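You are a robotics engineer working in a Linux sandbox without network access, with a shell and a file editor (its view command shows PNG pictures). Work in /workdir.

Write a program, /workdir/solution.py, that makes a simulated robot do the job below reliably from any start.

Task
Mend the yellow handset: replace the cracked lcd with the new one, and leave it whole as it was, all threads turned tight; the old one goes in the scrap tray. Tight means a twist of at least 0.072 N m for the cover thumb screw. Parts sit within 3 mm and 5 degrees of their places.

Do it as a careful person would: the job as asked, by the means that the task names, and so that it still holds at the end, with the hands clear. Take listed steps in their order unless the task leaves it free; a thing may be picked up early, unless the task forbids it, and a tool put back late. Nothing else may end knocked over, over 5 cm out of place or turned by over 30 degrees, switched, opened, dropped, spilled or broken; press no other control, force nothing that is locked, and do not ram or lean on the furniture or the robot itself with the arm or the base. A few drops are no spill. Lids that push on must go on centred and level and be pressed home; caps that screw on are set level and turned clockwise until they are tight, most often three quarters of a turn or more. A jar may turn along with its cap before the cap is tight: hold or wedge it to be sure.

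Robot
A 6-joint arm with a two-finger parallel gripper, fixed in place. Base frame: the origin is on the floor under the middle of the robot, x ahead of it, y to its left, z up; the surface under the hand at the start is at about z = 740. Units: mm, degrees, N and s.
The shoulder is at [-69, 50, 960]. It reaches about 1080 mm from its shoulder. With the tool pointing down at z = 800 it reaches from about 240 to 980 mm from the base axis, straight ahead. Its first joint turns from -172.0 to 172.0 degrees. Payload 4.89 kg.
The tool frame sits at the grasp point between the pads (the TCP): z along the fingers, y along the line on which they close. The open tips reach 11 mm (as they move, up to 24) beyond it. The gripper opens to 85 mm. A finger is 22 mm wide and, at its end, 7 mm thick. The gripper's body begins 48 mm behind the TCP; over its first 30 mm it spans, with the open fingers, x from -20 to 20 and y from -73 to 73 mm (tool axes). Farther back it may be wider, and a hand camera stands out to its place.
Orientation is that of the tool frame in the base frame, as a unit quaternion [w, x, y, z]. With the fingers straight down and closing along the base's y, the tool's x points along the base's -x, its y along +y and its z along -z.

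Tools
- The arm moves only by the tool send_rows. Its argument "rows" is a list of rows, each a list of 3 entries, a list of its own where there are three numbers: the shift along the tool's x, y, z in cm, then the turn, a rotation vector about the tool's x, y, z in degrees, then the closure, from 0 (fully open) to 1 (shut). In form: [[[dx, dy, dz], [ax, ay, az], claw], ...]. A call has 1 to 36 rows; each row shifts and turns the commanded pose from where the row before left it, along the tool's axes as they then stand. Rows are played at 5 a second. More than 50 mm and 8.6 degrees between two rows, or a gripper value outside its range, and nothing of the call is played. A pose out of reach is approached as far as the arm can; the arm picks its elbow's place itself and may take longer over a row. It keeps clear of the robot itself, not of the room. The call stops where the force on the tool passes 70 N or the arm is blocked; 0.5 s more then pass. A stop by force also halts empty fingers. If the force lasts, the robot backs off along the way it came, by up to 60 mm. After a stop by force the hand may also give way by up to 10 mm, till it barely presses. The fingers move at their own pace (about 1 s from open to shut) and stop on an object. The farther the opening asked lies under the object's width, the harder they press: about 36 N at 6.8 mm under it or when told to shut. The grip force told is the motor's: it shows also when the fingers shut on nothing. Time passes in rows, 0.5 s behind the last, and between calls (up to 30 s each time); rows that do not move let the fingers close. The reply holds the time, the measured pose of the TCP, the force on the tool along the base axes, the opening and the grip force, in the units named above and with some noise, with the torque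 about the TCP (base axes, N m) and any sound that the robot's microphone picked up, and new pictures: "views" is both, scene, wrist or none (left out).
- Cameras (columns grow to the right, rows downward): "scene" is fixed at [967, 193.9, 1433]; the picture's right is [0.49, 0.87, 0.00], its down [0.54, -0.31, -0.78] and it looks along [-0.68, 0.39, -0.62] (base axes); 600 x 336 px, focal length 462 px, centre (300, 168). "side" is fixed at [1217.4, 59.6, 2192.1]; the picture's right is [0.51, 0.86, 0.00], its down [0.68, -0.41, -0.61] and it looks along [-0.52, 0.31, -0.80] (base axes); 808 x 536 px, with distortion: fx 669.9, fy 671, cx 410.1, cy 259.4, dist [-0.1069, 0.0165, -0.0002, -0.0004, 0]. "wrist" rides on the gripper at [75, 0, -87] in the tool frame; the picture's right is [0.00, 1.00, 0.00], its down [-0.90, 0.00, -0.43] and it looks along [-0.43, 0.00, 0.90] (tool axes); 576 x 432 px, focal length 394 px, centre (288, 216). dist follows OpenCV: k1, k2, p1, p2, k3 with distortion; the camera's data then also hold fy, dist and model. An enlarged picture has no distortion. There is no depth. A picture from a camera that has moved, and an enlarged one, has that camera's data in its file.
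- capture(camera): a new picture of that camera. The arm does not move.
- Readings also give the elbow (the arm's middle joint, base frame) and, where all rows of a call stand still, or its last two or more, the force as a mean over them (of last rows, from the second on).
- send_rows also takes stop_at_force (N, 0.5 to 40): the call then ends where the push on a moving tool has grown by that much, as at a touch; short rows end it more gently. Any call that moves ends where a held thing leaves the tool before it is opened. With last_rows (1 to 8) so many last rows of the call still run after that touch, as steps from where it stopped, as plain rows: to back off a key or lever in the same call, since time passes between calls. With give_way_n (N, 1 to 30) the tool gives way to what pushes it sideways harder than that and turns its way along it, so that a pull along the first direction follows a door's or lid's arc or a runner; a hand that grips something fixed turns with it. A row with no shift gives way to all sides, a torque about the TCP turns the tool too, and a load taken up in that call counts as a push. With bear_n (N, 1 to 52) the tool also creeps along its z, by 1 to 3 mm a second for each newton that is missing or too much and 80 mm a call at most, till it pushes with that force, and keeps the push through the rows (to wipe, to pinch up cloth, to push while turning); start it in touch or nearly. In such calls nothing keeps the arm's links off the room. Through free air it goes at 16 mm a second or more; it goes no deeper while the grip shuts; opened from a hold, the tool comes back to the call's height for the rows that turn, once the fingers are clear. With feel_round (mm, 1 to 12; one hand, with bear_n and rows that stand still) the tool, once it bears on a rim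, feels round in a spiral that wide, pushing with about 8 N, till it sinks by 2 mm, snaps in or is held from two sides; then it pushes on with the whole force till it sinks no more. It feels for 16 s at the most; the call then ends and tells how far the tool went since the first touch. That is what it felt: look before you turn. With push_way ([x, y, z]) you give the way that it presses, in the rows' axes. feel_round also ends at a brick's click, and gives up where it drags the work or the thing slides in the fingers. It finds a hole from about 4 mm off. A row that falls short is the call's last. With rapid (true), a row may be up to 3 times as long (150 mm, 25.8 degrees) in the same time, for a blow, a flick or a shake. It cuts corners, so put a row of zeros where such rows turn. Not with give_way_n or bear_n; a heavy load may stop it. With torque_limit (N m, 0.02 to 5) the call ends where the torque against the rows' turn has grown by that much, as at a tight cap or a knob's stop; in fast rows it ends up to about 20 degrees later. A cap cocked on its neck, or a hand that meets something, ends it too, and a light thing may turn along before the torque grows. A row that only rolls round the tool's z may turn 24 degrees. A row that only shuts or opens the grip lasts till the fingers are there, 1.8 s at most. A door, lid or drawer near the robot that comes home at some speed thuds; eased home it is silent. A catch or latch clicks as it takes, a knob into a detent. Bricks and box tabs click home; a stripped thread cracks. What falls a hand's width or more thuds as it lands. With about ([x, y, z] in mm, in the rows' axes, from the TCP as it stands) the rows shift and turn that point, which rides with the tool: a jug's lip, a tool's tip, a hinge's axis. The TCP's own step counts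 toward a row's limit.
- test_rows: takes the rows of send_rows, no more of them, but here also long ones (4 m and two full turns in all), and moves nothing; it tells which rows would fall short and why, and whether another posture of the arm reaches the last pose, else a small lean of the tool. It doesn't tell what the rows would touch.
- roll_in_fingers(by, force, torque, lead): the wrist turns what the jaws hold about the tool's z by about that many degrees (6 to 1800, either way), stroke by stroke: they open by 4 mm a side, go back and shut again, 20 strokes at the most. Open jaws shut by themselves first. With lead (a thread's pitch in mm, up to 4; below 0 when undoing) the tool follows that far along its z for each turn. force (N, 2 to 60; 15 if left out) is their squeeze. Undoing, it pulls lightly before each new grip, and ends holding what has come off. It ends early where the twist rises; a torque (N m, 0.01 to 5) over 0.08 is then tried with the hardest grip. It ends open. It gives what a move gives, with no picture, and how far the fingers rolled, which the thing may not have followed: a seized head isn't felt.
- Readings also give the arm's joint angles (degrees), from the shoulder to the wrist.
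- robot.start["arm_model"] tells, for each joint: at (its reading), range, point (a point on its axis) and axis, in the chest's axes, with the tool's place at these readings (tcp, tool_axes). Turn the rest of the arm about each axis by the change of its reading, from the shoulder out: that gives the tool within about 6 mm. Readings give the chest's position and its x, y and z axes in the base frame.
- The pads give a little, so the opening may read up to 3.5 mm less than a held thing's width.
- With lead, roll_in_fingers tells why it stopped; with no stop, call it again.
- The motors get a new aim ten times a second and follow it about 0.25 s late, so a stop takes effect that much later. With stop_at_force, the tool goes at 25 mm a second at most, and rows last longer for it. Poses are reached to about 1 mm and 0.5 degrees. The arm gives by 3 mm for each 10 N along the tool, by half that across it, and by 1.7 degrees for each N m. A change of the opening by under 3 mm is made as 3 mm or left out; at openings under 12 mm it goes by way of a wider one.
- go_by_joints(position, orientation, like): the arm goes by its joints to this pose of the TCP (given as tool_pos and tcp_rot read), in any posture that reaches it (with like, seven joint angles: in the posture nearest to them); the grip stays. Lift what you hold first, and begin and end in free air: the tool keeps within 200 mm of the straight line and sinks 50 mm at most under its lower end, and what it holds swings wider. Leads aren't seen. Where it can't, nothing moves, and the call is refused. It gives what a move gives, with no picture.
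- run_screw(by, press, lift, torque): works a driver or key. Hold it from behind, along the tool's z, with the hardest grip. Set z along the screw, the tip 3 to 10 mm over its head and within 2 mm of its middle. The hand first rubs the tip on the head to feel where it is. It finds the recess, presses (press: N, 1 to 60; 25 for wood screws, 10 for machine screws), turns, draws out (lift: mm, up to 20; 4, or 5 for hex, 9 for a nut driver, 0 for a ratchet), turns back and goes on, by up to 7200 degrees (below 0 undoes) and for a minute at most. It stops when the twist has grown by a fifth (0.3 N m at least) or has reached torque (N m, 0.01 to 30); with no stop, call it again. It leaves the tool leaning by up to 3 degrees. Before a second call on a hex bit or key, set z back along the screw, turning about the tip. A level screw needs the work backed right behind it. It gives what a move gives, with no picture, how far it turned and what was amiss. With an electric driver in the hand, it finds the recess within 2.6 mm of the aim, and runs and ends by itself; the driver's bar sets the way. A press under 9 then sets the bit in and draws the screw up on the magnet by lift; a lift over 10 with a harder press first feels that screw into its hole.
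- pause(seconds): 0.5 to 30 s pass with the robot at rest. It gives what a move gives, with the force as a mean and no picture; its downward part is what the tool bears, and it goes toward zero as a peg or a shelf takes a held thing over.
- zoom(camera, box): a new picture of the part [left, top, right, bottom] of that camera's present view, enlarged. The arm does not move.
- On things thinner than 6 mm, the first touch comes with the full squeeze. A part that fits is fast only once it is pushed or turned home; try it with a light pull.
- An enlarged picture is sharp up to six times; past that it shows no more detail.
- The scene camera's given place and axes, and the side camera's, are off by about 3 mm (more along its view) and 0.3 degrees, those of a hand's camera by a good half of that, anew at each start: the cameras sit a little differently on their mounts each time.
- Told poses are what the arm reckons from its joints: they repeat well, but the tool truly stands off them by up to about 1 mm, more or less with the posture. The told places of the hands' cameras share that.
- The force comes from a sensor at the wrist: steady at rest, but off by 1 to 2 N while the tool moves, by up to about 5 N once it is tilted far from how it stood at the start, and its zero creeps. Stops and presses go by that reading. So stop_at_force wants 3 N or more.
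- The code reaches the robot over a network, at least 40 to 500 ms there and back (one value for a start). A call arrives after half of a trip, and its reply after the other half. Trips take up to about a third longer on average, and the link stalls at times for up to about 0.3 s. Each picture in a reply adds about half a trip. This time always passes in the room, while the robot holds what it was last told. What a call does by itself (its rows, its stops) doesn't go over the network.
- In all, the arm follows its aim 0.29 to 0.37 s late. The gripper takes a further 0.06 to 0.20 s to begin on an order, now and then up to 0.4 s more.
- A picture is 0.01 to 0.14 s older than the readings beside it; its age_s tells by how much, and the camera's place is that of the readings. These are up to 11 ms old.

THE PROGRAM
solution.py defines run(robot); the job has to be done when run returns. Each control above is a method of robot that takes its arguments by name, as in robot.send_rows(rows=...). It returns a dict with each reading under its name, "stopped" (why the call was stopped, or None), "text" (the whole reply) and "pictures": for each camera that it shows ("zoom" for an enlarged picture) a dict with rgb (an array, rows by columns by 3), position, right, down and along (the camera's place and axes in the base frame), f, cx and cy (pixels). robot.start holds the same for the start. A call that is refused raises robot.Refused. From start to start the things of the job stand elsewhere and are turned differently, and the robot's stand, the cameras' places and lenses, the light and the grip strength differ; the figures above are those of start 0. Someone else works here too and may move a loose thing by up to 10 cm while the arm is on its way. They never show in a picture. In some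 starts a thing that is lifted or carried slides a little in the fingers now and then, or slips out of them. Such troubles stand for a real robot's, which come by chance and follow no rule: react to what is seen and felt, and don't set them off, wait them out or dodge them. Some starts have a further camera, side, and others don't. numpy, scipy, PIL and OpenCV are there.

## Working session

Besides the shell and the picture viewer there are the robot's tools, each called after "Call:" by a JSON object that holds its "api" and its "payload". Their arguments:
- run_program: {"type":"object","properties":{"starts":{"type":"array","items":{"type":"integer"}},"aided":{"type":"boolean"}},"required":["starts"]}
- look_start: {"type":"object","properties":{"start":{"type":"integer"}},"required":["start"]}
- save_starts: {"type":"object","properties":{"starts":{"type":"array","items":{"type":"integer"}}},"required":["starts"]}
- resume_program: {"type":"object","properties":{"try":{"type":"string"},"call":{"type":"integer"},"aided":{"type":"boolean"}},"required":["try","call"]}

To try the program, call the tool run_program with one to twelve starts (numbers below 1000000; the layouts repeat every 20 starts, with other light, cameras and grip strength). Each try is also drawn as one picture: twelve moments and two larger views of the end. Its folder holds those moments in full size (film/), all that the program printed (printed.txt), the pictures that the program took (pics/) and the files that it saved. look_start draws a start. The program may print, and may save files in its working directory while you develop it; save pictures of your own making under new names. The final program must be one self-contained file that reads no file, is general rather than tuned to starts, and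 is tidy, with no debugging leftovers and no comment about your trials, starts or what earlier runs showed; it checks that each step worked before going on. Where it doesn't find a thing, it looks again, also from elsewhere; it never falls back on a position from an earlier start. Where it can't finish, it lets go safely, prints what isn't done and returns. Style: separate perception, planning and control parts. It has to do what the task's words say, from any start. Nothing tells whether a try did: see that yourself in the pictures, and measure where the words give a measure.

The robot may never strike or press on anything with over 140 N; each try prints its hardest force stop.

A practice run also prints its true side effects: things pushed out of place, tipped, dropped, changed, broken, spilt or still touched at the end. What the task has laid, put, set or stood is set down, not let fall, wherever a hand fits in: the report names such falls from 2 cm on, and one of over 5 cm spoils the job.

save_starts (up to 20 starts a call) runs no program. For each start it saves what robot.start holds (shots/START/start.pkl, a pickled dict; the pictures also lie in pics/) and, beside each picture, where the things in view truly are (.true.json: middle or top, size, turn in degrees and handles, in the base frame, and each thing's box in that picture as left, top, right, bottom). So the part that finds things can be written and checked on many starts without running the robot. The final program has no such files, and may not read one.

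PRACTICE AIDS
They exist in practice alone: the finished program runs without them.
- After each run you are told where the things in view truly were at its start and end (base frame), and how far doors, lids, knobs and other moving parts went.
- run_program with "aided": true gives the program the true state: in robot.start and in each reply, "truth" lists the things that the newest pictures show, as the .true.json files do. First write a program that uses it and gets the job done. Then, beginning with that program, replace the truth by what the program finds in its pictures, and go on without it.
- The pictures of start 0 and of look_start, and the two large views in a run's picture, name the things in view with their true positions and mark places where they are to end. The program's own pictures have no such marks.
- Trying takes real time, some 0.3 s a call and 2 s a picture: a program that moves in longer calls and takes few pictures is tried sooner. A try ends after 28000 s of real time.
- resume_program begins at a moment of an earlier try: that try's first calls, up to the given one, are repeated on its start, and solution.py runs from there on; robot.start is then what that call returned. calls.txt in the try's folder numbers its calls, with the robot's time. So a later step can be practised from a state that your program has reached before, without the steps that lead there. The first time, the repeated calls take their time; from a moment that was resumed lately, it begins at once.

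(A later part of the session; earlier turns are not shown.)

```bash
cd /workdir && ls && ls dev dev/src && wc -l dev/src/* && cat dev/build.sh && cat dev/debug.py
```

```text
__pycache__
dev
pics
runs
shots
solution.py
start0
dev:
a.png
ba.py
ba2.py
base.py
build.sh
col.py
collect.py
debug.py
e1.py
ed.py
hs.png
leaf.png
lg.sh
m_scene0.png
m_scene1.png
m_wrist0.png
m_wrist1.png
mont.py
ortho.py
pt.py
resume.sh
src
src_017
src_021
src_024
src_025
t1.py
t2.py
t3.py
t4.py
t5.py
t6.py
t7.py
t8.py
t9.py

dev/src:
a_geometry.py
b_parts.py
c_perception.py
d_planning.py
e_control.py
f_job.py
   98 dev/src/a_geometry.py
  203 dev/src/b_parts.py
  286 dev/src/c_perception.py
  267 dev/src/d_planning.py
  180 dev/src/e_control.py
  564 dev/src/f_job.py
 1598 total
#!/bin/sh
# build.sh [extra files]: solution.py = src + extras
cd /workdir && cat dev/src/[a-z]_*.py "$@" > solution.py && python -m py_compile solution.py && wc -l solution.py


# ---------------------------------------------------------------- development hooks
import pickle as _pk, builtins as _bi, traceback as _tb
np.set_printoptions(precision=2, suppress=True, linewidth=200)
_LOG = open('log.txt', 'w'); _S = {'n': 0, 't': 0, 'truth': {}, 'calls': 0, 'step': 0}
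_ALL = (COVER, CHASSIS, BOARD, NEW_LCD, OLD_LCD, STAND, TRAY, SHORT_REST, LONG_REST, *SCREWS)
def log(*a): _bi.print(f"[{_S['t']:6.1f} c{_S['calls']}]", *a, file=_LOG, flush=True)
def print(*a): _bi.print(f"[{_S['t']:.0f}]", *a); log('##', *a)
def _show(T):
    r = turn_of(spin(z=-yaw_of(T)) @ (T if T[2, 2] > 0 else T @ DOWN)); return f"{place_of(T)} y{yaw_of(T):.2f} t{r[0]:.1f},{r[1]:.1f}"
class _Robot:
    def __init__(s, r): s.r = r; s.start = r.start; s.Refused = r.Refused
    def __getattr__(s, k):
        f = getattr(s.r, k)
        def g(**kw):
            if k == 'send_rows' and _S.get('light'): kw = dict(kw)
            rep = f(**kw); _S['calls'] += 1; _S['t'] = rep.get('t', _S['t']); _S['rep'] = rep
            if 'tool_pos' in rep:
                ex = [l for l in rep['text'].split('\n') if not l.startswith(('t:', 'tool_pos', 'tcp_rot', 'wrist_force', 'torque:', 'finger_', 'elbow', 'chest', 'joint', 'mean force'))]
                _S['line'] = f"    {k}{len(kw.get('rows', []))} { {a: b for a, b in kw.items() if a not in ('rows', 'push_way') and b} or ''} j6={rep['joint angles'][6]} F={rep['wrist_force']} Tz={rep['torque'][2]} gap={rep['finger_gap']} ff={rep['finger_force']} " + ' '.join(ex)
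                if k != 'send_rows': log(_S.pop('line'))
            return rep
        return g
_follow = Arm.follow
def _f(self, poses, **o):
    r = None
    for i in range(0, len(poses), 36):
        try: r = _follow(self, poses[i:i + 36], **o)
        finally:
            last = poses[i:i + 36][-1]
            if 'views' not in o or self.reply['stopped']: log(f"p={place_of(self.tool).round(1)} e={(place_of(self.tool) - place_of(last)).round(1)} {wrap(yaw_of(self.tool) - yaw_of(last)):.1f}", _S.pop('line', ''))
        if r: break
    return r
Arm.follow = _f
_view = Cameras.view
def _v(self, camera='wrist'):
    v = _view(self, camera); _S['n'] += 1; rep = _S['rep']; pic = rep['pictures'][camera]; n = f"v{_S['n']:03d}"
    job = _S['job']; b = job.bench
    _pk.dump(dict(pic=pic, truth=rep.get('truth'), pose=v.pose, tint=v.tint, clear=np.packbits(v.clear), gap=self.arm.gap, tool=v.tool, mount=self.mount,
                  handset=b and b.handset, poses=b and {t.name: p for t, p in b.poses.items()}, load=job.load and (job.load.name, job.held)), open(n + '.pkl', 'wb'))
    for t in rep.get('truth') or []: _S['truth'][t['name']] = t
    v.name = n; log('  view', n, camera); return v
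Cameras.view = _v
_NAMES = {'back cover': 'handset back cover', 'chassis': 'handset chassis', 'new LCD': 'new lcd', 'screw stand': 'screw stand', 'scrap tray': 'scrap tray', 'main board': 'main board', 'old LCD': 'cracked lcd'}
def _truth(thing):
    for k, t in _S['truth'].items():
        if _NAMES.get(thing.name, '?') in k: return f"truth {t.get('centre')} y{t.get('yaw')} t{t.get('tilt')}"
    return ''
_fit = fit
def fit(thing, guess, views, slack, *a, **k):
    f = _fit(thing, guess, views, slack, *a, **k)
    log(f"      fit {thing.name} {[getattr(v,'name','') for v in views]} {_show(f.pose)} sup {f.support:.2f} seen {f.seen:.2f}"); return f
def _wrap(cls, name):
    f = getattr(cls, name)
    def g(self, *a, **k):
        d = lambda x: x.name if isinstance(x, Thing) else _show(x) if isinstance(x, np.ndarray) and x.shape == (4, 4) else f"Grip({_show(x.tool)} w{x.width} o{x.opening})" if isinstance(x, Grip) else str([t.name for t in x]) if isinstance(x, list) and x and isinstance(x[0], Thing) else str(x)[:60]
        log('>', name, *map(d, a)); r = f(self, *a, **k)
        if name == 'check_load': log('< held', _show(self.held @ DOWN))
        if name == 'measure_handset': log('< handset', _show(self.bench.handset), 'mount', place_of(self.cameras.mount))
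        if r is not None: log('<', name, d(r), _truth(a[0]) if a and isinstance(a[0], Thing) else '')
        return r
    setattr(cls, name, g)
for _n in ('survey locate confirm pick check_load set_down let_go measure_handset lay_aside scrap_old_lcd put_in take_out_screw put_in_screw insert tighten make_safe '
           'feel_height feel_screw unscrew fetch_screw run_down lift_clear withdraw find_screw recover_screw stow_screw restore_loose_parts check_screw turn_over nudge_free').split():
    if hasattr(Repair, _n): _wrap(Repair, _n)
for _n in 'plan_grip plan_spot plan_scrap_place'.split(): _wrap(Bench, _n)
for _n in 'feel_in'.split(): _wrap(Arm, _n)
def _plain(x):
    if isinstance(x, Thing): return ('THING', _ALL.index(x))
    if type(x) is dict: return {_plain(k): _plain(v) for k, v in x.items()}
    if type(x) in (list, set): return type(x)(_plain(v) for v in x)
    return x
def _back(x):
    if type(x) is tuple and x and isinstance(x[0], str) and x[0] == 'THING': return _ALL[x[1]]
    if type(x) is dict: return {_back(k): _back(v) for k, v in x.items()}
    if type(x) in (list, set): return type(x)(_back(v) for v in x)
    return x
def _own(o): return _plain({k: v for k, v in vars(o).items() if k != 'reply' and not isinstance(v, (_Robot, Arm, Kinematics, Cameras, Bench, View))})
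def _save(job):
    _pk.dump(dict(S={k: _S[k] for k in ('calls', 'step', 't', 'n')}, job=_own(job), arm=_own(job.arm), kin=_own(job.kinematics), cam=_own(job.cameras), bench=job.bench and {k: v for k, v in _own(job.bench).items() if k != 'cells'}), open(f"state_c{_S['calls']}.pkl", 'wb'))
    log(f"=== STATE c{_S['calls']} step {_S['step']}")
_RESUME = None
_init = Repair.__init__
def _i(self, robot):
    _S['job'] = self
    if _RESUME: robot.start['pictures'] = {'wrist': dict(position=[0, 0, 0], right=[1, 0, 0], down=[0, 1, 0], along=[0, 0, 1])}
    _init(self, robot)
    if _RESUME:
        st = _pk.loads(_RESUME); _S.update(st['S']); _S['skip'] = _S['step']
        vars(self).update(_back(st['job'])); vars(self.arm).update(_back(st['arm'])); vars(self.kinematics).update(st['kin']); vars(self.cameras).update(st['cam'])
        self.bench = Bench(self.kinematics, st['bench']['handset']); vars(self.bench).update(_back(st['bench'])); _S['resafe'] = st.get('safe')
Repair.__init__ = _i
_steps = Repair.steps
def _st(self):
    for i, (name, step) in enumerate(_steps(self)):
        if i < _S.get('skip', 0): continue
        _S['step'] = i
        if _S.pop('resafe', None): self.make_safe()
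        _save(self); yield name, step
Repair.steps = _st
_safe = Repair.make_safe
def _ms(self):
    _save(self); st = _pk.load(open(f"state_c{_S['calls']}.pkl", 'rb')); st['safe'] = True; _pk.dump(st, open(f"state_c{_S['calls']}.pkl", 'wb')); return _safe(self)
Repair.make_safe = _ms
_run = run
def run(robot):
    try: _run(_Robot(robot))
    except Exception: log(_tb.format_exc()); raise
```

```bash
cd /workdir && cat dev/src/a_geometry.py dev/src/b_parts.py
```

```text
"""Replace the cracked LCD of the yellow handset.

The two thumb screws go into their stand; back cover, chassis and main board are laid on free
spots of the table; the old LCD goes into the scrap tray and the new one into its pocket; then
all is put back in reverse order and the screws are tightened.

Units are mm, degrees, N and N m. A pose is a 4 x 4 matrix in the base frame. A thing's frame
has its origin in the middle of its underside, with x along its length.
"""
import itertools
from collections import namedtuple
from contextlib import suppress
from dataclasses import dataclass, replace
from functools import cached_property

import cv2
import numpy as np
from scipy.spatial.transform import Rotation


class Setback(Exception):
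    """A step went wrong in a way that another attempt may put right."""


class Failure(Exception):
    """The job cannot go on."""


# ======================================================================================
# Geometry
# ======================================================================================

def shift(x=0.0, y=0.0, z=0.0):
    pose = np.eye(4)
    pose[:3, 3] = x, y, z
    return pose


def spin(x=0.0, y=0.0, z=0.0):
    pose = np.eye(4)
    pose[:3, :3] = Rotation.from_rotvec([x, y, z], degrees=True).as_matrix()
    return pose


def nudge(step):
    """The pose for three shifts followed by a rotation vector."""
    return shift(*step[:3]) @ spin(*step[3:])


def level(point, yaw):
    return shift(*point) @ spin(z=yaw)


DOWN = spin(y=180)
inv = np.linalg.inv


def apply(pose, points):
    return np.asarray(points, float) @ pose[:3, :3].T + pose[:3, 3]


def place_of(pose):
    return pose[:3, 3].copy()


def turn_of(pose):
    return Rotation.from_matrix(pose[:3, :3]).as_rotvec(degrees=True)


def yaw_of(pose):
    """The heading of a thing, or of a tool that points down, told by its y axis."""
    return float(np.degrees(np.arctan2(-pose[0, 1], pose[1, 1])))


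def tilt_of(pose):
    return float(np.degrees(np.arccos(min(1.0, abs(pose[2, 2])))))


def wrap(angle):
    return (angle + 180.0) % 360.0 - 180.0


def raised(pose, height):
    return shift(z=height) @ pose


def at_height(pose, height):
    return raised(pose, height - pose[2, 3])


def laid_flat(pose, height):
    return level((*pose[:2, 3], height), yaw_of(pose))


def lattice(xs, ys, zs):
    return np.stack(np.meshgrid(xs, ys, zs, indexing="ij"), -1).reshape(-1, 3).astype(float)


# ======================================================================================
# The things on the bench: sizes, colours and markings
# ======================================================================================

# Colour classes, as bits.
TABLE, GREY, DARK, YELLOW, ORANGE, RED, GREEN, CYAN, BLUE, OTHER = (1 << i for i in range(10))
ANY = (1 << 10) - 1

# Mixes of red, green and blue that make one side of an edge brighter than the other.
LIGHTER, DARKER = (0.33, 0.34, 0.33), (-0.33, -0.34, -0.33)
YELLOWER, GREENER, REDDER, BLUER = (0.4, 0.4, -0.8), (-1, 1, 0), (1, -1, 0), (-1, 0, 1)
GREYER, PALER = (-2, 0, 2), (-0.4, 0.27, 0.7)

# One row per sample: where it lies, the way out across it, the mix that is brighter inside,
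# and the height of the wall below it (0 for a marking).
Edges = namedtuple("Edges", "points normals mixes walls")


def edge(points, normals, z, mix, wall):
    count = len(points)
    return Edges(np.c_[points, np.full(count, z)], np.c_[normals, np.zeros(count)],
                 np.tile(np.array(mix, float), (count, 1)), np.full(count, float(wall)))


def circle(x, radius, z, mix, wall=0):
    angles = np.linspace(0, 2 * np.pi, int(4 * radius) + 8, endpoint=False)
    normals = np.c_[np.cos(angles), np.sin(angles)]
    return edge([x, 0] + radius * normals, normals, z, mix, wall)


def rectangle(x0, x1, y0, y1, z, mix, wall=0, corner=1.0, sides="nesw"):
    """The straight sides of a rectangle (n is +y, e is +x), short of its corners."""
    points, normals = [], []
    for side in sides:
        low, high = (x0, x1) if side in "ns" else (y0, y1)
        for t in np.linspace(low + corner, high - corner, int((high - low - 2 * corner) / 2) + 2):
            points.append({"n": (t, y1), "s": (t, y0), "e": (x1, t), "w": (x0, t)}[side])
            normals.append({"n": (0, 1), "s": (0, -1), "e": (1, 0), "w": (-1, 0)}[side])
    return edge(np.array(points), np.array(normals), z, mix, wall)


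def joined(*edges):
    return Edges(*(np.concatenate(column) for column in zip(*edges)))


def both_sides(x0, x1, y0, y1):
    return [(x0, x1, y0, y1), (x0, x1, -y1, -y0)]


def surround(length, width, gap=4, band=6):
    x, y = length / 2 + gap, width / 2 + gap
    return both_sides(-x, x, y, y + band) + [(x, x + band, -y, y), (-x - band, -x, -y, y)]


@dataclass(frozen=True, eq=False)
class Thing:
    name: str
    size: tuple              # length, width, height
    face: float              # height at which its colours are seen
    patches: list            # (colour classes, rectangles x0 x1 y0 y1) to find it by
    edges: Edges             # to measure it by
    boxes: list = None       # x0 x1 y0 y1 z0 z1, where it is no plain block
    seat: tuple = None       # its place in the handset's frame
    bite: float = 0.7        # height of the fingertips over its underside in the usual grip

    @cached_property
    def corners(self):
        length, width, height = self.size
        return lattice([-length / 2, length / 2], [-width / 2, width / 2], [0, height])

    @cached_property
    def outline(self):
        """Points all over its underside."""
        return lattice(*(np.linspace(-size / 2, size / 2, 9) for size in self.size[:2]), [0])

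    @cached_property
    def solids(self):
        return self.boxes or [tuple(np.c_[self.corners.min(0), self.corners.max(0)].ravel())]


COVER = Thing(
    "back cover", (132, 56, 10), 10,
    [(YELLOW, both_sides(28, 58, 10, 24)), (YELLOW, both_sides(-58, -28, 13, 24)),
     (YELLOW, both_sides(-26, 26, 22, 27)), (DARK | GREY, [(-22, 22, -16, 16)]),
     (ANY & ~YELLOW, surround(132, 56, gap=14))],
    joined(rectangle(-26.4, 25.35, -20.15, 20.15, 10.5, DARKER, corner=5.5),
           rectangle(-66, 66, -28, 28, 10, YELLOWER, wall=10, corner=11),
           circle(38.8, 5.75, 10.6, BLUER),
           rectangle(-45.05, -32.9, -11.2, 11.2, 10.6, DARKER, sides="ew")),
    seat=(0, 0, 33), bite=2.0)

CHASSIS = Thing(
    "chassis", (132, 56, 20), 18,
    [(BLUE | CYAN, both_sides(-48, -34, 11, 15)), (GREY | TABLE, [(-25, 15, -14, 14)]),
     (DARK, both_sides(-56, 56, 20, 26)), (DARK, both_sides(28, 60, 10, 20))],
    joined(rectangle(-66, 66, -28, 28, 12, DARKER, wall=12, corner=11),
           rectangle(-27.8, 25.2, -17, 17, 19.5, LIGHTER, wall=5, corner=2, sides="nsw"),
           rectangle(-49.2, -33.2, -16, 16, 19.8, BLUER, wall=5, corner=2),
           rectangle(31.7, 45.7, -7, 7, 19.2, LIGHTER, wall=5, corner=2)),
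    seat=(0, 0, 21), bite=3.0)

BOARD = Thing(
    "main board", (122, 46, 4), 3,
    [(GREEN, [(-58, -24, -20, 20)]), (GREEN, [(18, 58, -20, 6)]),
     (ANY & ~GREEN, [(-19, 13, -20, 20)]), (GREY | TABLE, [(26, 44, 10, 18)])],
    joined(rectangle(-61, -22, -23, 23, 2, GREENER, wall=2, sides="nsw"),
           rectangle(16, 61, -23, 23, 2, GREENER, wall=2, sides="nse"),
           rectangle(-22.3, 16.3, -23, 23, 4.2, REDDER, wall=2, sides="ew"),
           rectangle(24.1, 46.2, 9, 20.1, 4.1, LIGHTER, wall=2)),
    seat=(0, 0, 26), bite=-1.0)

LCD_TAB = rectangle(12, 23.5, -8.05, 8.05, 5.2, REDDER, sides="nsw")

NEW_LCD = Thing(
    "new LCD", (47, 40, 5), 5,
    [(GREEN, [(-8.7, -0.7, -4, 4)]), (ORANGE, [(14, 21, -5, 5)]),
     (GREY | TABLE, both_sides(-20, 20, 11, 17))],
    joined(circle(-4.4, 7.25, 5.2, GREENER), LCD_TAB,
           rectangle(12, 23.5, -8, 8, 5.2, REDDER, sides="e"),
           rectangle(-23.5, 23.5, -20, 20, 5, PALER, wall=5)),
    seat=(22.5, 0, 21))

OLD_LCD = Thing(
    "old LCD", (47, 40, 5), 5,
    [(ORANGE, [(14, 21, -5, 5)]), (GREY | TABLE, both_sides(-20, 20, 11, 17)),
     (GREY | TABLE, both_sides(13, 21, 11, 17)), (ANY & ~GREEN, [(-8.7, -0.7, -4, 4)]),
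     (GREY | TABLE | DARK, [(-21, -12, -17, 17)])],
    joined(LCD_TAB, rectangle(-23.5, 23.5, -20, 20, 5, PALER, wall=5)),
    seat=(22.5, 0, 21))

STAND_HOLES = (-17.0, 17.0)

STAND = Thing(
    "screw stand", (60, 30, 12), 12,
    [(GREY, [(-27, 0, -12, 12)]), (GREY, [(0, 27, -12, 12)]),
     (ANY & ~GREY, both_sides(-30, 30, 19, 25)),
     (ANY & ~GREY, [(34, 40, -15, 15), (-40, -34, -15, 15)])],
    rectangle(-30, 30, -15, 15, 12.3, GREYER, wall=0.5, corner=2))

TRAY_FLOOR = 4.0

TRAY = Thing(
    "scrap tray", (110, 100, 24), 18,
    [(RED, both_sides(-48, 48, 30, 44)), (RED, [(34, 50, -40, 40), (-50, -34, -40, 40)]),
     *((ANY & ~RED, [band]) for band in surround(110, 100, gap=10))],
    rectangle(-55, 55, -50, 50, 24, REDDER, wall=10, corner=10),
    boxes=[(-55, 55, -50, 50, 0, TRAY_FLOOR), (-55, 55, 45, 50, 0, 24), (-55, 55, -50, -45, 0, 24),
           (50, 55, -50, 50, 0, 24), (-55, -50, -50, 50, 0, 24)])


def parts_rest(name, length, width, rail):
    x, y = length / 2, width / 2
    return Thing(
        name, (length, width, 12), 5,
        [(CYAN | BLUE, [(3 - x, x - 3, 3 - y, y - 3)]),
         *((ANY & ~(CYAN | BLUE), [band]) for band in surround(length, width))],
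        rectangle(-x, x, -y, y, 3, BLUER, wall=1, corner=2),
        boxes=[(-x, x, -y, y, 0, 3), (4 - x, x - 4, rail - 3, rail + 3, 0, 12),
               (4 - x, x - 4, -rail - 3, 3 - rail, 0, 12)])


SHORT_REST = parts_rest("short parts rest", 80, 58, 17)
LONG_REST = parts_rest("long parts rest", 290, 64, 20)

# The handset's frame lies on the table under its middle, with x toward its camera end.
JIG_BOXES = [(-88, 88, -42, 42, 0, 6), (-72, 72, -28, 28, 0, 21),
             (-54, -38, -35, 35, 0, 24), (38, 54, -35, 35, 0, 24), (-73, 73, -16, 16, 0, 21)]
POSTS = (-56.0, 53.0)
POST_TOP = 41.0

SCREW_SHANK = 7.0
SCREW_PITCH = 0.7
SCREW_TRAVEL = 4.0      # from where its thread takes to where it is tight

# A screw's frame has its origin in the tip of its shank.
SCREWS = tuple(Thing("thumb screw", (15, 15, 16), 16, [], circle(0, 7.5, 16, GREYER, wall=9),
                     seat=(post, 0, 36), bite=SCREW_SHANK + 1.5) for post in POSTS)

LCDS = (OLD_LCD, NEW_LCD)
LAYERS = (COVER, CHASSIS, BOARD)                    # over the LCD, from the top down
FITTINGS = (TRAY, SHORT_REST, LONG_REST, STAND)     # these always stand flat on the table


# ======================================================================================
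# The hand's shape, in the tool's frame
# ======================================================================================

FULL_GAP = 85.0


def tip_reach(gap):
    """How far the fingertips reach past the TCP; the fingers swing on links as they close."""
    return np.sqrt(57.5 ** 2 - (37 - (FULL_GAP - gap) / 2) ** 2) - 32.9


def finger_sections(gap):
    """Cross sections of one finger from its tip upward: z, half width, inner y, outer y."""
    tip, inner = tip_reach(gap), gap / 2
    return np.array([(tip, 11, inner, inner + 7), (tip - 20, 11, inner, inner + 13),
                     (tip - 37, 11, inner, inner + 15), (tip - 45, 17, inner, inner + 28),
                     (-48, 20, inner - 6, 73)])
```

```bash
cd /workdir && cat dev/src/c_perception.py
```

```text
# ======================================================================================
# Perception
# ======================================================================================

Fit = namedtuple("Fit", "pose support seen")

# How far a fit may stray from its first guess: three shifts, three turns in the thing's frame.
SAME_PLANE = (20, 20, 0.02, 0.01, 0.01, 20)
LEVEL = (20, 20, 4, 0.3, 0.3, 20)
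ANY_POSE = (20, 20, 20, 30, 30, 20)


def chroma(rgb):
    logs = np.log(rgb + 8.0)
    return logs[..., [0, 2]] - logs[..., [1]]


def table_tint(rgb):
    """The table's colour, as ratios to green, in a picture that shows much of it."""
    soft = cv2.blur(rgb, (5, 5))[::3, ::3].reshape(-1, 3).astype(np.float32)
    tints = chroma(soft[soft[:, 1] > 50])
    tint = np.array([0.08, -0.21])
    for radius in (0.12, 0.1, 0.07, 0.05, 0.04):
        near = np.linalg.norm(tints - tint, axis=1) < radius
        if near.any():
            tint = np.median(tints[near], axis=0)
    return tint


def camera_pose(picture):
    pose = shift(*picture["position"])
    axes = np.array([picture["right"], picture["down"], picture["along"]], float).T
    pose[:3, :3] = Rotation.from_matrix(axes).as_matrix()
    return pose


class View:
    """A picture, balanced so that the table is grey, with the camera that took it."""

    def __init__(self, picture, pose, tint):
        self.pose, self.tint = pose, tint
        self.tool = None    # for the hand's camera: where the tool was
        self.focal = np.array([picture["f"], picture.get("fy") or picture["f"]])
        self.centre = np.array([picture["cx"], picture["cy"]]) - 0.5
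        dist = picture.get("dist")
        self.radial = (0, 0, 0) if dist is None else (dist[0], dist[1], dist[4])
        gains = np.exp(-np.array([tint[0], 0, tint[1]]))
        balanced = (picture["rgb"] + 8.0) * gains - 8.0
        self.rgb = cv2.GaussianBlur(balanced.clip(0).astype(np.float32), (0, 0), 0.8)
        self.clear = np.zeros(self.rgb.shape[:2], np.uint8)
        self.clear[2:-2, 2:-2] = 1

    def project(self, points, camera=None):
        camera = self.pose if camera is None else camera
        local = (points - camera[:3, 3]) @ camera[:3, :3]
        flat = local[..., :2] / np.maximum(local[..., 2:], 1.0)
        r2 = np.minimum((flat ** 2).sum(-1, keepdims=True), 1.5)
        k1, k2, k3 = self.radial
        pixels = flat * (1 + r2 * (k1 + r2 * (k2 + r2 * k3))) * self.focal + self.centre
        return pixels.clip(-3000, 3000)

    def hide_fingers(self, gap):
        sections = finger_sections(gap)
        for side in (1, -1):
            rings = [lattice([-half - 1, half + 1], [side * (inner - 1.5), side * (outer + 3)], [z + 1])
                     for z, half, inner, outer in sections]
            for lower, upper in zip(rings, rings[1:]):
                pixels = self.project(apply(self.tool, np.r_[lower, upper]))
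                cv2.fillConvexPoly(self.clear, cv2.convexHull(pixels.round().astype(np.int32)), 0)

    def sample(self, image, points, how=cv2.INTER_NEAREST):
        """The image at a two-dimensional array of points in the base frame; 0 outside."""
        return cv2.remap(image, self.project(points).astype(np.float32), None, how)

    @cached_property
    def colours(self):
        """The colour class of each pixel; 0 where the picture is hidden."""
        a, b = np.moveaxis(chroma(self.rgb), -1, 0)
        light = self.rgb[..., 1]
        tan = (np.hypot(a, b) < 0.085) & (self.clear > 0) & (light > 35)
        table = np.median(light[tan]) if tan.mean() > 0.02 else np.median(light)
        rules = [(self.clear == 0, 0),
                 ((a > 0.55) | ((a > 0.3) & (b > 0.05)), RED),
                 ((b < -0.3) & (a > -0.15) & (a < 0.27) & (a < -0.4 * b), YELLOW),
                 ((a > 0.1) & (b < 0.05), ORANGE),
                 ((a < -0.18) & (b < 0.07), GREEN),
                 ((b > 0.38) & (a + b > -0.1), BLUE),
                 (a < -0.28, CYAN),
                 (tan & (light > 0.4 * table), TABLE),
                 (light < 0.55 * table, DARK),
                 ((b - a > 0.1) & (b < 0.38), GREY)]
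        return np.select(*zip(*rules), OTHER).astype(np.uint16)


def search(view, thing, centre, radius, most=3, least=0.6):
    """Level poses within radius of centre (at its height) where the thing's colours match."""
    step = 2.0
    inner = int(radius / step)
    outer = inner + int((np.hypot(*thing.size[:2]) / 2 + 32) / step)
    ticks = np.arange(-outer, outer + 1) * step
    grid = lattice(ticks, ticks, [thing.face]).reshape(len(ticks), len(ticks), 3)
    from_above = view.sample(view.colours, grid + centre)
    window = np.arange(-inner, inner + 1) * step
    within = np.hypot(window[:, None], window) <= radius
    found = []
    for yaw in range(0, 360, 6):
        frame = level(centre, yaw)
        turning = cv2.getRotationMatrix2D((outer, outer), -yaw, 1.0)
        colours = cv2.warpAffine(from_above, turning, from_above.shape, flags=cv2.INTER_NEAREST)
        score = 0.0
        for classes, rectangles in thing.patches:
            sums = cv2.integral((colours & classes > 0).astype(np.uint8))
            hits = area = 0
            for bounds in rectangles:
                x0, x1, y0, y1 = np.round(np.array(bounds) / step).astype(int) + (0, 1, 0, 1)
                at = [[sums[outer - inner + x:outer + inner + x + 1, outer - inner + y:outer + inner + y + 1]
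                       for y in (y0, y1)] for x in (x0, x1)]
                hits = hits + at[1][1] - at[1][0] - at[0][1] + at[0][0]
                area += (x1 - x0) * (y1 - y0)
            score = score + np.log(hits.astype(np.float32) / area + 0.01)
        score = np.exp(score / len(thing.patches)) * within
        for _ in range(most):
            i, j = np.unravel_index(score.argmax(), score.shape)
            found.append((score[i, j], frame @ shift(window[i], window[j])))
            score[max(0, i - 15):i + 15, max(0, j - 15):j + 15] = 0
    best, apart = [], 0.7 * thing.size[0]
    for score, pose in sorted(found, key=lambda entry: -entry[0]):
        if score >= least and all(np.linalg.norm(place_of(pose) - place_of(p)) > apart for p in best):
            best.append(pose)
    return best[:most]


def match_edges(view, edges, pose, reach):
    """Seek the edges within reach of where the pose puts them.

    Returns the model points that were found, their pixels, the directions across them (scaled
    to give mm), and the number of points that the view could have shown.
    """
    points = apply(pose, edges.points)
    normals = edges.normals @ pose[:3, :3].T
    rays = view.pose[:3, 3] - points
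    height = rays @ pose[:3, 2]
    wall_seen = edges.walls * (rays * normals).sum(1) / np.maximum(height, 1.0)
    offsets = np.linspace(-reach - 1, reach + 1, 61)
    lines = points[:, None] + offsets[:, None] * normals[:, None]
    usable = (view.sample(view.clear, lines).min(1) > 0) & (height > 0) & (wall_seen < 0.35)

    profiles = (view.sample(view.rgb, lines, cv2.INTER_LINEAR) * edges.mixes[:, None]).sum(-1)
    pixels = view.project(points)
    along = view.project(points + np.cross(pose[:3, 2], normals)) - pixels
    across = np.c_[along[:, 1], -along[:, 0]] / (np.linalg.norm(along, axis=1, keepdims=True) + 1e-9)
    scale = ((view.project(points + normals) - pixels) * across).sum(1)
    usable &= np.abs(scale) > 0.2
    if not usable.any():
        return points[:0], pixels[:0], pixels[:0], 0

    spacing = offsets[1] - offsets[0]
    span = int(np.clip(round(1.0 / np.median(np.abs(scale[usable])) / spacing), 1, 12))
    drops = profiles[:, :-2 * span] - profiles[:, 2 * span:]
    drops = cv2.blur(drops, (span | 1, 1))
    middle = offsets[span:-span]
    peaks = np.zeros(drops.shape, bool)
    peaks[:, 1:-1] = (drops[:, 1:-1] >= drops[:, :-2]) & (drops[:, 1:-1] > drops[:, 2:])
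    merit = np.sqrt(drops.clip(0)) * peaks * np.exp(-0.5 * (middle / reach) ** 2)
    rows, best = np.arange(len(points)), merit.argmax(1).clip(1, len(middle) - 2)
    before, peak, after = (drops[rows, best + i] for i in (-1, 0, 1))
    offset = middle[best] + 0.5 * spacing * (before - after) / np.minimum(before - 2 * peak + after, -1e-6)
    found = usable & (merit.max(1) > 0) & (peak > 4.0)
    targets = view.project(points[found] + offset[found, None] * normals[found])
    return edges.points[found], targets, across[found] / scale[found, None], int(usable.sum())


def least_misses(misses, state, sigma, noise):
    """Robust Gauss-Newton steps on misses(state), with a prior of width sigma about zero."""
    for _ in range(4):
        miss = misses(state)
        slopes = np.array([misses(state + 0.01 * unit) - miss for unit in np.eye(len(state))]).T / 0.01
        weights = (noise * (1 + (miss / noise) ** 2)) ** -2
        normal = slopes.T @ (slopes * weights[:, None]) + np.diag(sigma ** -2)
        state = state - np.linalg.solve(normal, slopes.T @ (weights * miss) + state / sigma ** 2)
    return state


def edge_misses(views, matches, pose, correction=np.eye(4)):
    return np.concatenate([
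        ((view.project(apply(pose, points), view.pose @ correction) - targets) * across).sum(1)
        for view, (points, targets, across, _) in zip(views, matches)])


def fit(thing, guess, views, slack, reaches=(5, 4, 3, 2, 1.2, 0.8)):
    """Fit a thing's edges to the views. The support is the share of the edges in sight that
    were found where they belong; seen is the share of all its edges that were in sight."""
    state = np.zeros(6)
    for reach in reaches:
        matches = [match_edges(view, thing.edges, guess @ nudge(state), reach) for view in views]
        state = least_misses(lambda step: edge_misses(views, matches, guess @ nudge(step)),
                             state, np.array(slack, float), 0.4 * reach)
    pose = guess @ nudge(state)
    in_sight = sum(match[3] for match in matches)
    pixel = np.concatenate([np.linalg.norm(match[2], axis=1) for match in matches])
    agreeing = (np.abs(edge_misses(views, matches, pose)) < np.maximum(0.5, 0.8 * pixel)).sum()
    return Fit(pose, agreeing / max(in_sight, 1), in_sight / len(views) / len(thing.edges.points))


def calibrate(thing, guess, poses, views):
    """From a level thing's poses as each view saw it, find its true pose and the correction
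    of the hand camera's told place that makes the views agree. The guess gives its height."""
    matches = [match_edges(view, thing.edges, pose, 0.8) for view, pose in zip(views, poses)]
    sigma = np.array([20, 20, 0.05, 0.03, 0.03, 20, 2, 2, 3, 0.2, 0.2, 0.2])
    state = np.zeros(12)
    for noise in (10, 3, 1, 0.3):
        state = least_misses(
            lambda step: edge_misses(views, matches, guess @ nudge(step[:6]), nudge(step[6:])),
            state, sigma, noise)
    return guess @ nudge(state[:6]), nudge(state[6:])


def merit(found):
    return found.support * min(1.0, found.seen / 0.35)


def has_sticker(pose, views):
    """Whether an LCD bears the green sticker that only the new one has."""
    spot = apply(pose, lattice(np.linspace(-8, -1, 4), np.linspace(-3.5, 3.5, 4), [NEW_LCD.face]))
    return max(np.mean(view.sample(view.colours, spot[None]) == GREEN) for view in views) > 0.3


def best_fit(thing, guesses, views, slack):
    """The best of the fits from several guesses, or None if none of them is convincing."""
    if thing is COVER:
        guesses = [guess @ spin(z=turn) for guess in guesses for turn in (0, 180)]
    fits = [fit(thing, guess, views, slack) for guess in guesses]
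    if thing in LCDS:
        fits = [found for found in fits if has_sticker(found.pose, views) == (thing is NEW_LCD)]
    found = max(fits, key=merit, default=None)
    return found if found is not None and merit(found) > 0.6 else None


def offset(thing, pose, other):
    """How far the thing's corners lie apart in two poses, at most: sideways and in height."""
    apart = apply(pose, thing.corners) - apply(other, thing.corners)
    return np.hypot(apart[:, 0], apart[:, 1]).max(), np.abs(apart[:, 2]).max()


def fit_held(thing, held, view):
    """A held thing's pose in the tool's frame. It may have slid, but lies midway between the pads."""
    if thing in LCDS:       # their grey outline is easily mistaken for what lies behind it
        thing = replace(thing, edges=Edges(*(column[thing.edges.walls == 0] for column in thing.edges)))
    found = fit(thing, view.tool @ held, [view], SAME_PLANE)
    slack = (10, 0.3, 5, 0.1, 15, 0.3) if abs(held[1, 1]) > 0.7 else (0.3, 10, 5, 15, 0.1, 0.3)
    slides = [(0, 0, 0)] if found.support > 0.8 else itertools.product((0, -6, 6), (0, 4), (0, -10, 10))
    slid = max((fit(thing, view.tool @ shift(x, 0, z) @ spin(y=pitch) @ held, [view], slack)
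                for x, z, pitch in slides), key=merit)
    if slid.support > max(0.75, found.support + 0.05):
        found = slid
    if found.support > 0.55:
        held = inv(view.tool) @ found.pose
    return shift(y=-held[1, 3]) @ held


def stereo_guesses(thing, rough, table, views):
    """First guesses for a thing that may lie higher than was thought, or aslant."""
    return [guess for height, view in itertools.product((0, 7, 14, 22, 32, 42), views)
            for guess in search(view, thing, (*rough[:2, 3], table + height), 30, most=1, least=0.3)]


class Cameras:
    """Takes pictures and turns them into views."""

    def __init__(self, robot, arm):
        self.robot, self.arm = robot, arm
        pictures = robot.start["pictures"]
        self.fixed = [name for name in pictures if name != "wrist"]
        self.mount = inv(arm.tool) @ camera_pose(pictures["wrist"])     # of the hand camera
        self.tint = None    # of the table in the hand camera, once it has seen plenty of it

    def view(self, camera="wrist"):
        if camera != "wrist":
            picture = self.robot.capture(camera=camera)["pictures"][camera]
            return View(picture, camera_pose(picture), table_tint(picture["rgb"]))
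        picture = self.arm.picture()
        tint = table_tint(picture["rgb"]) if self.tint is None else self.tint
        view = View(picture, self.arm.tool @ self.mount, tint)
        view.tool = self.arm.tool
        view.hide_fingers(self.arm.gap)
        return view
```

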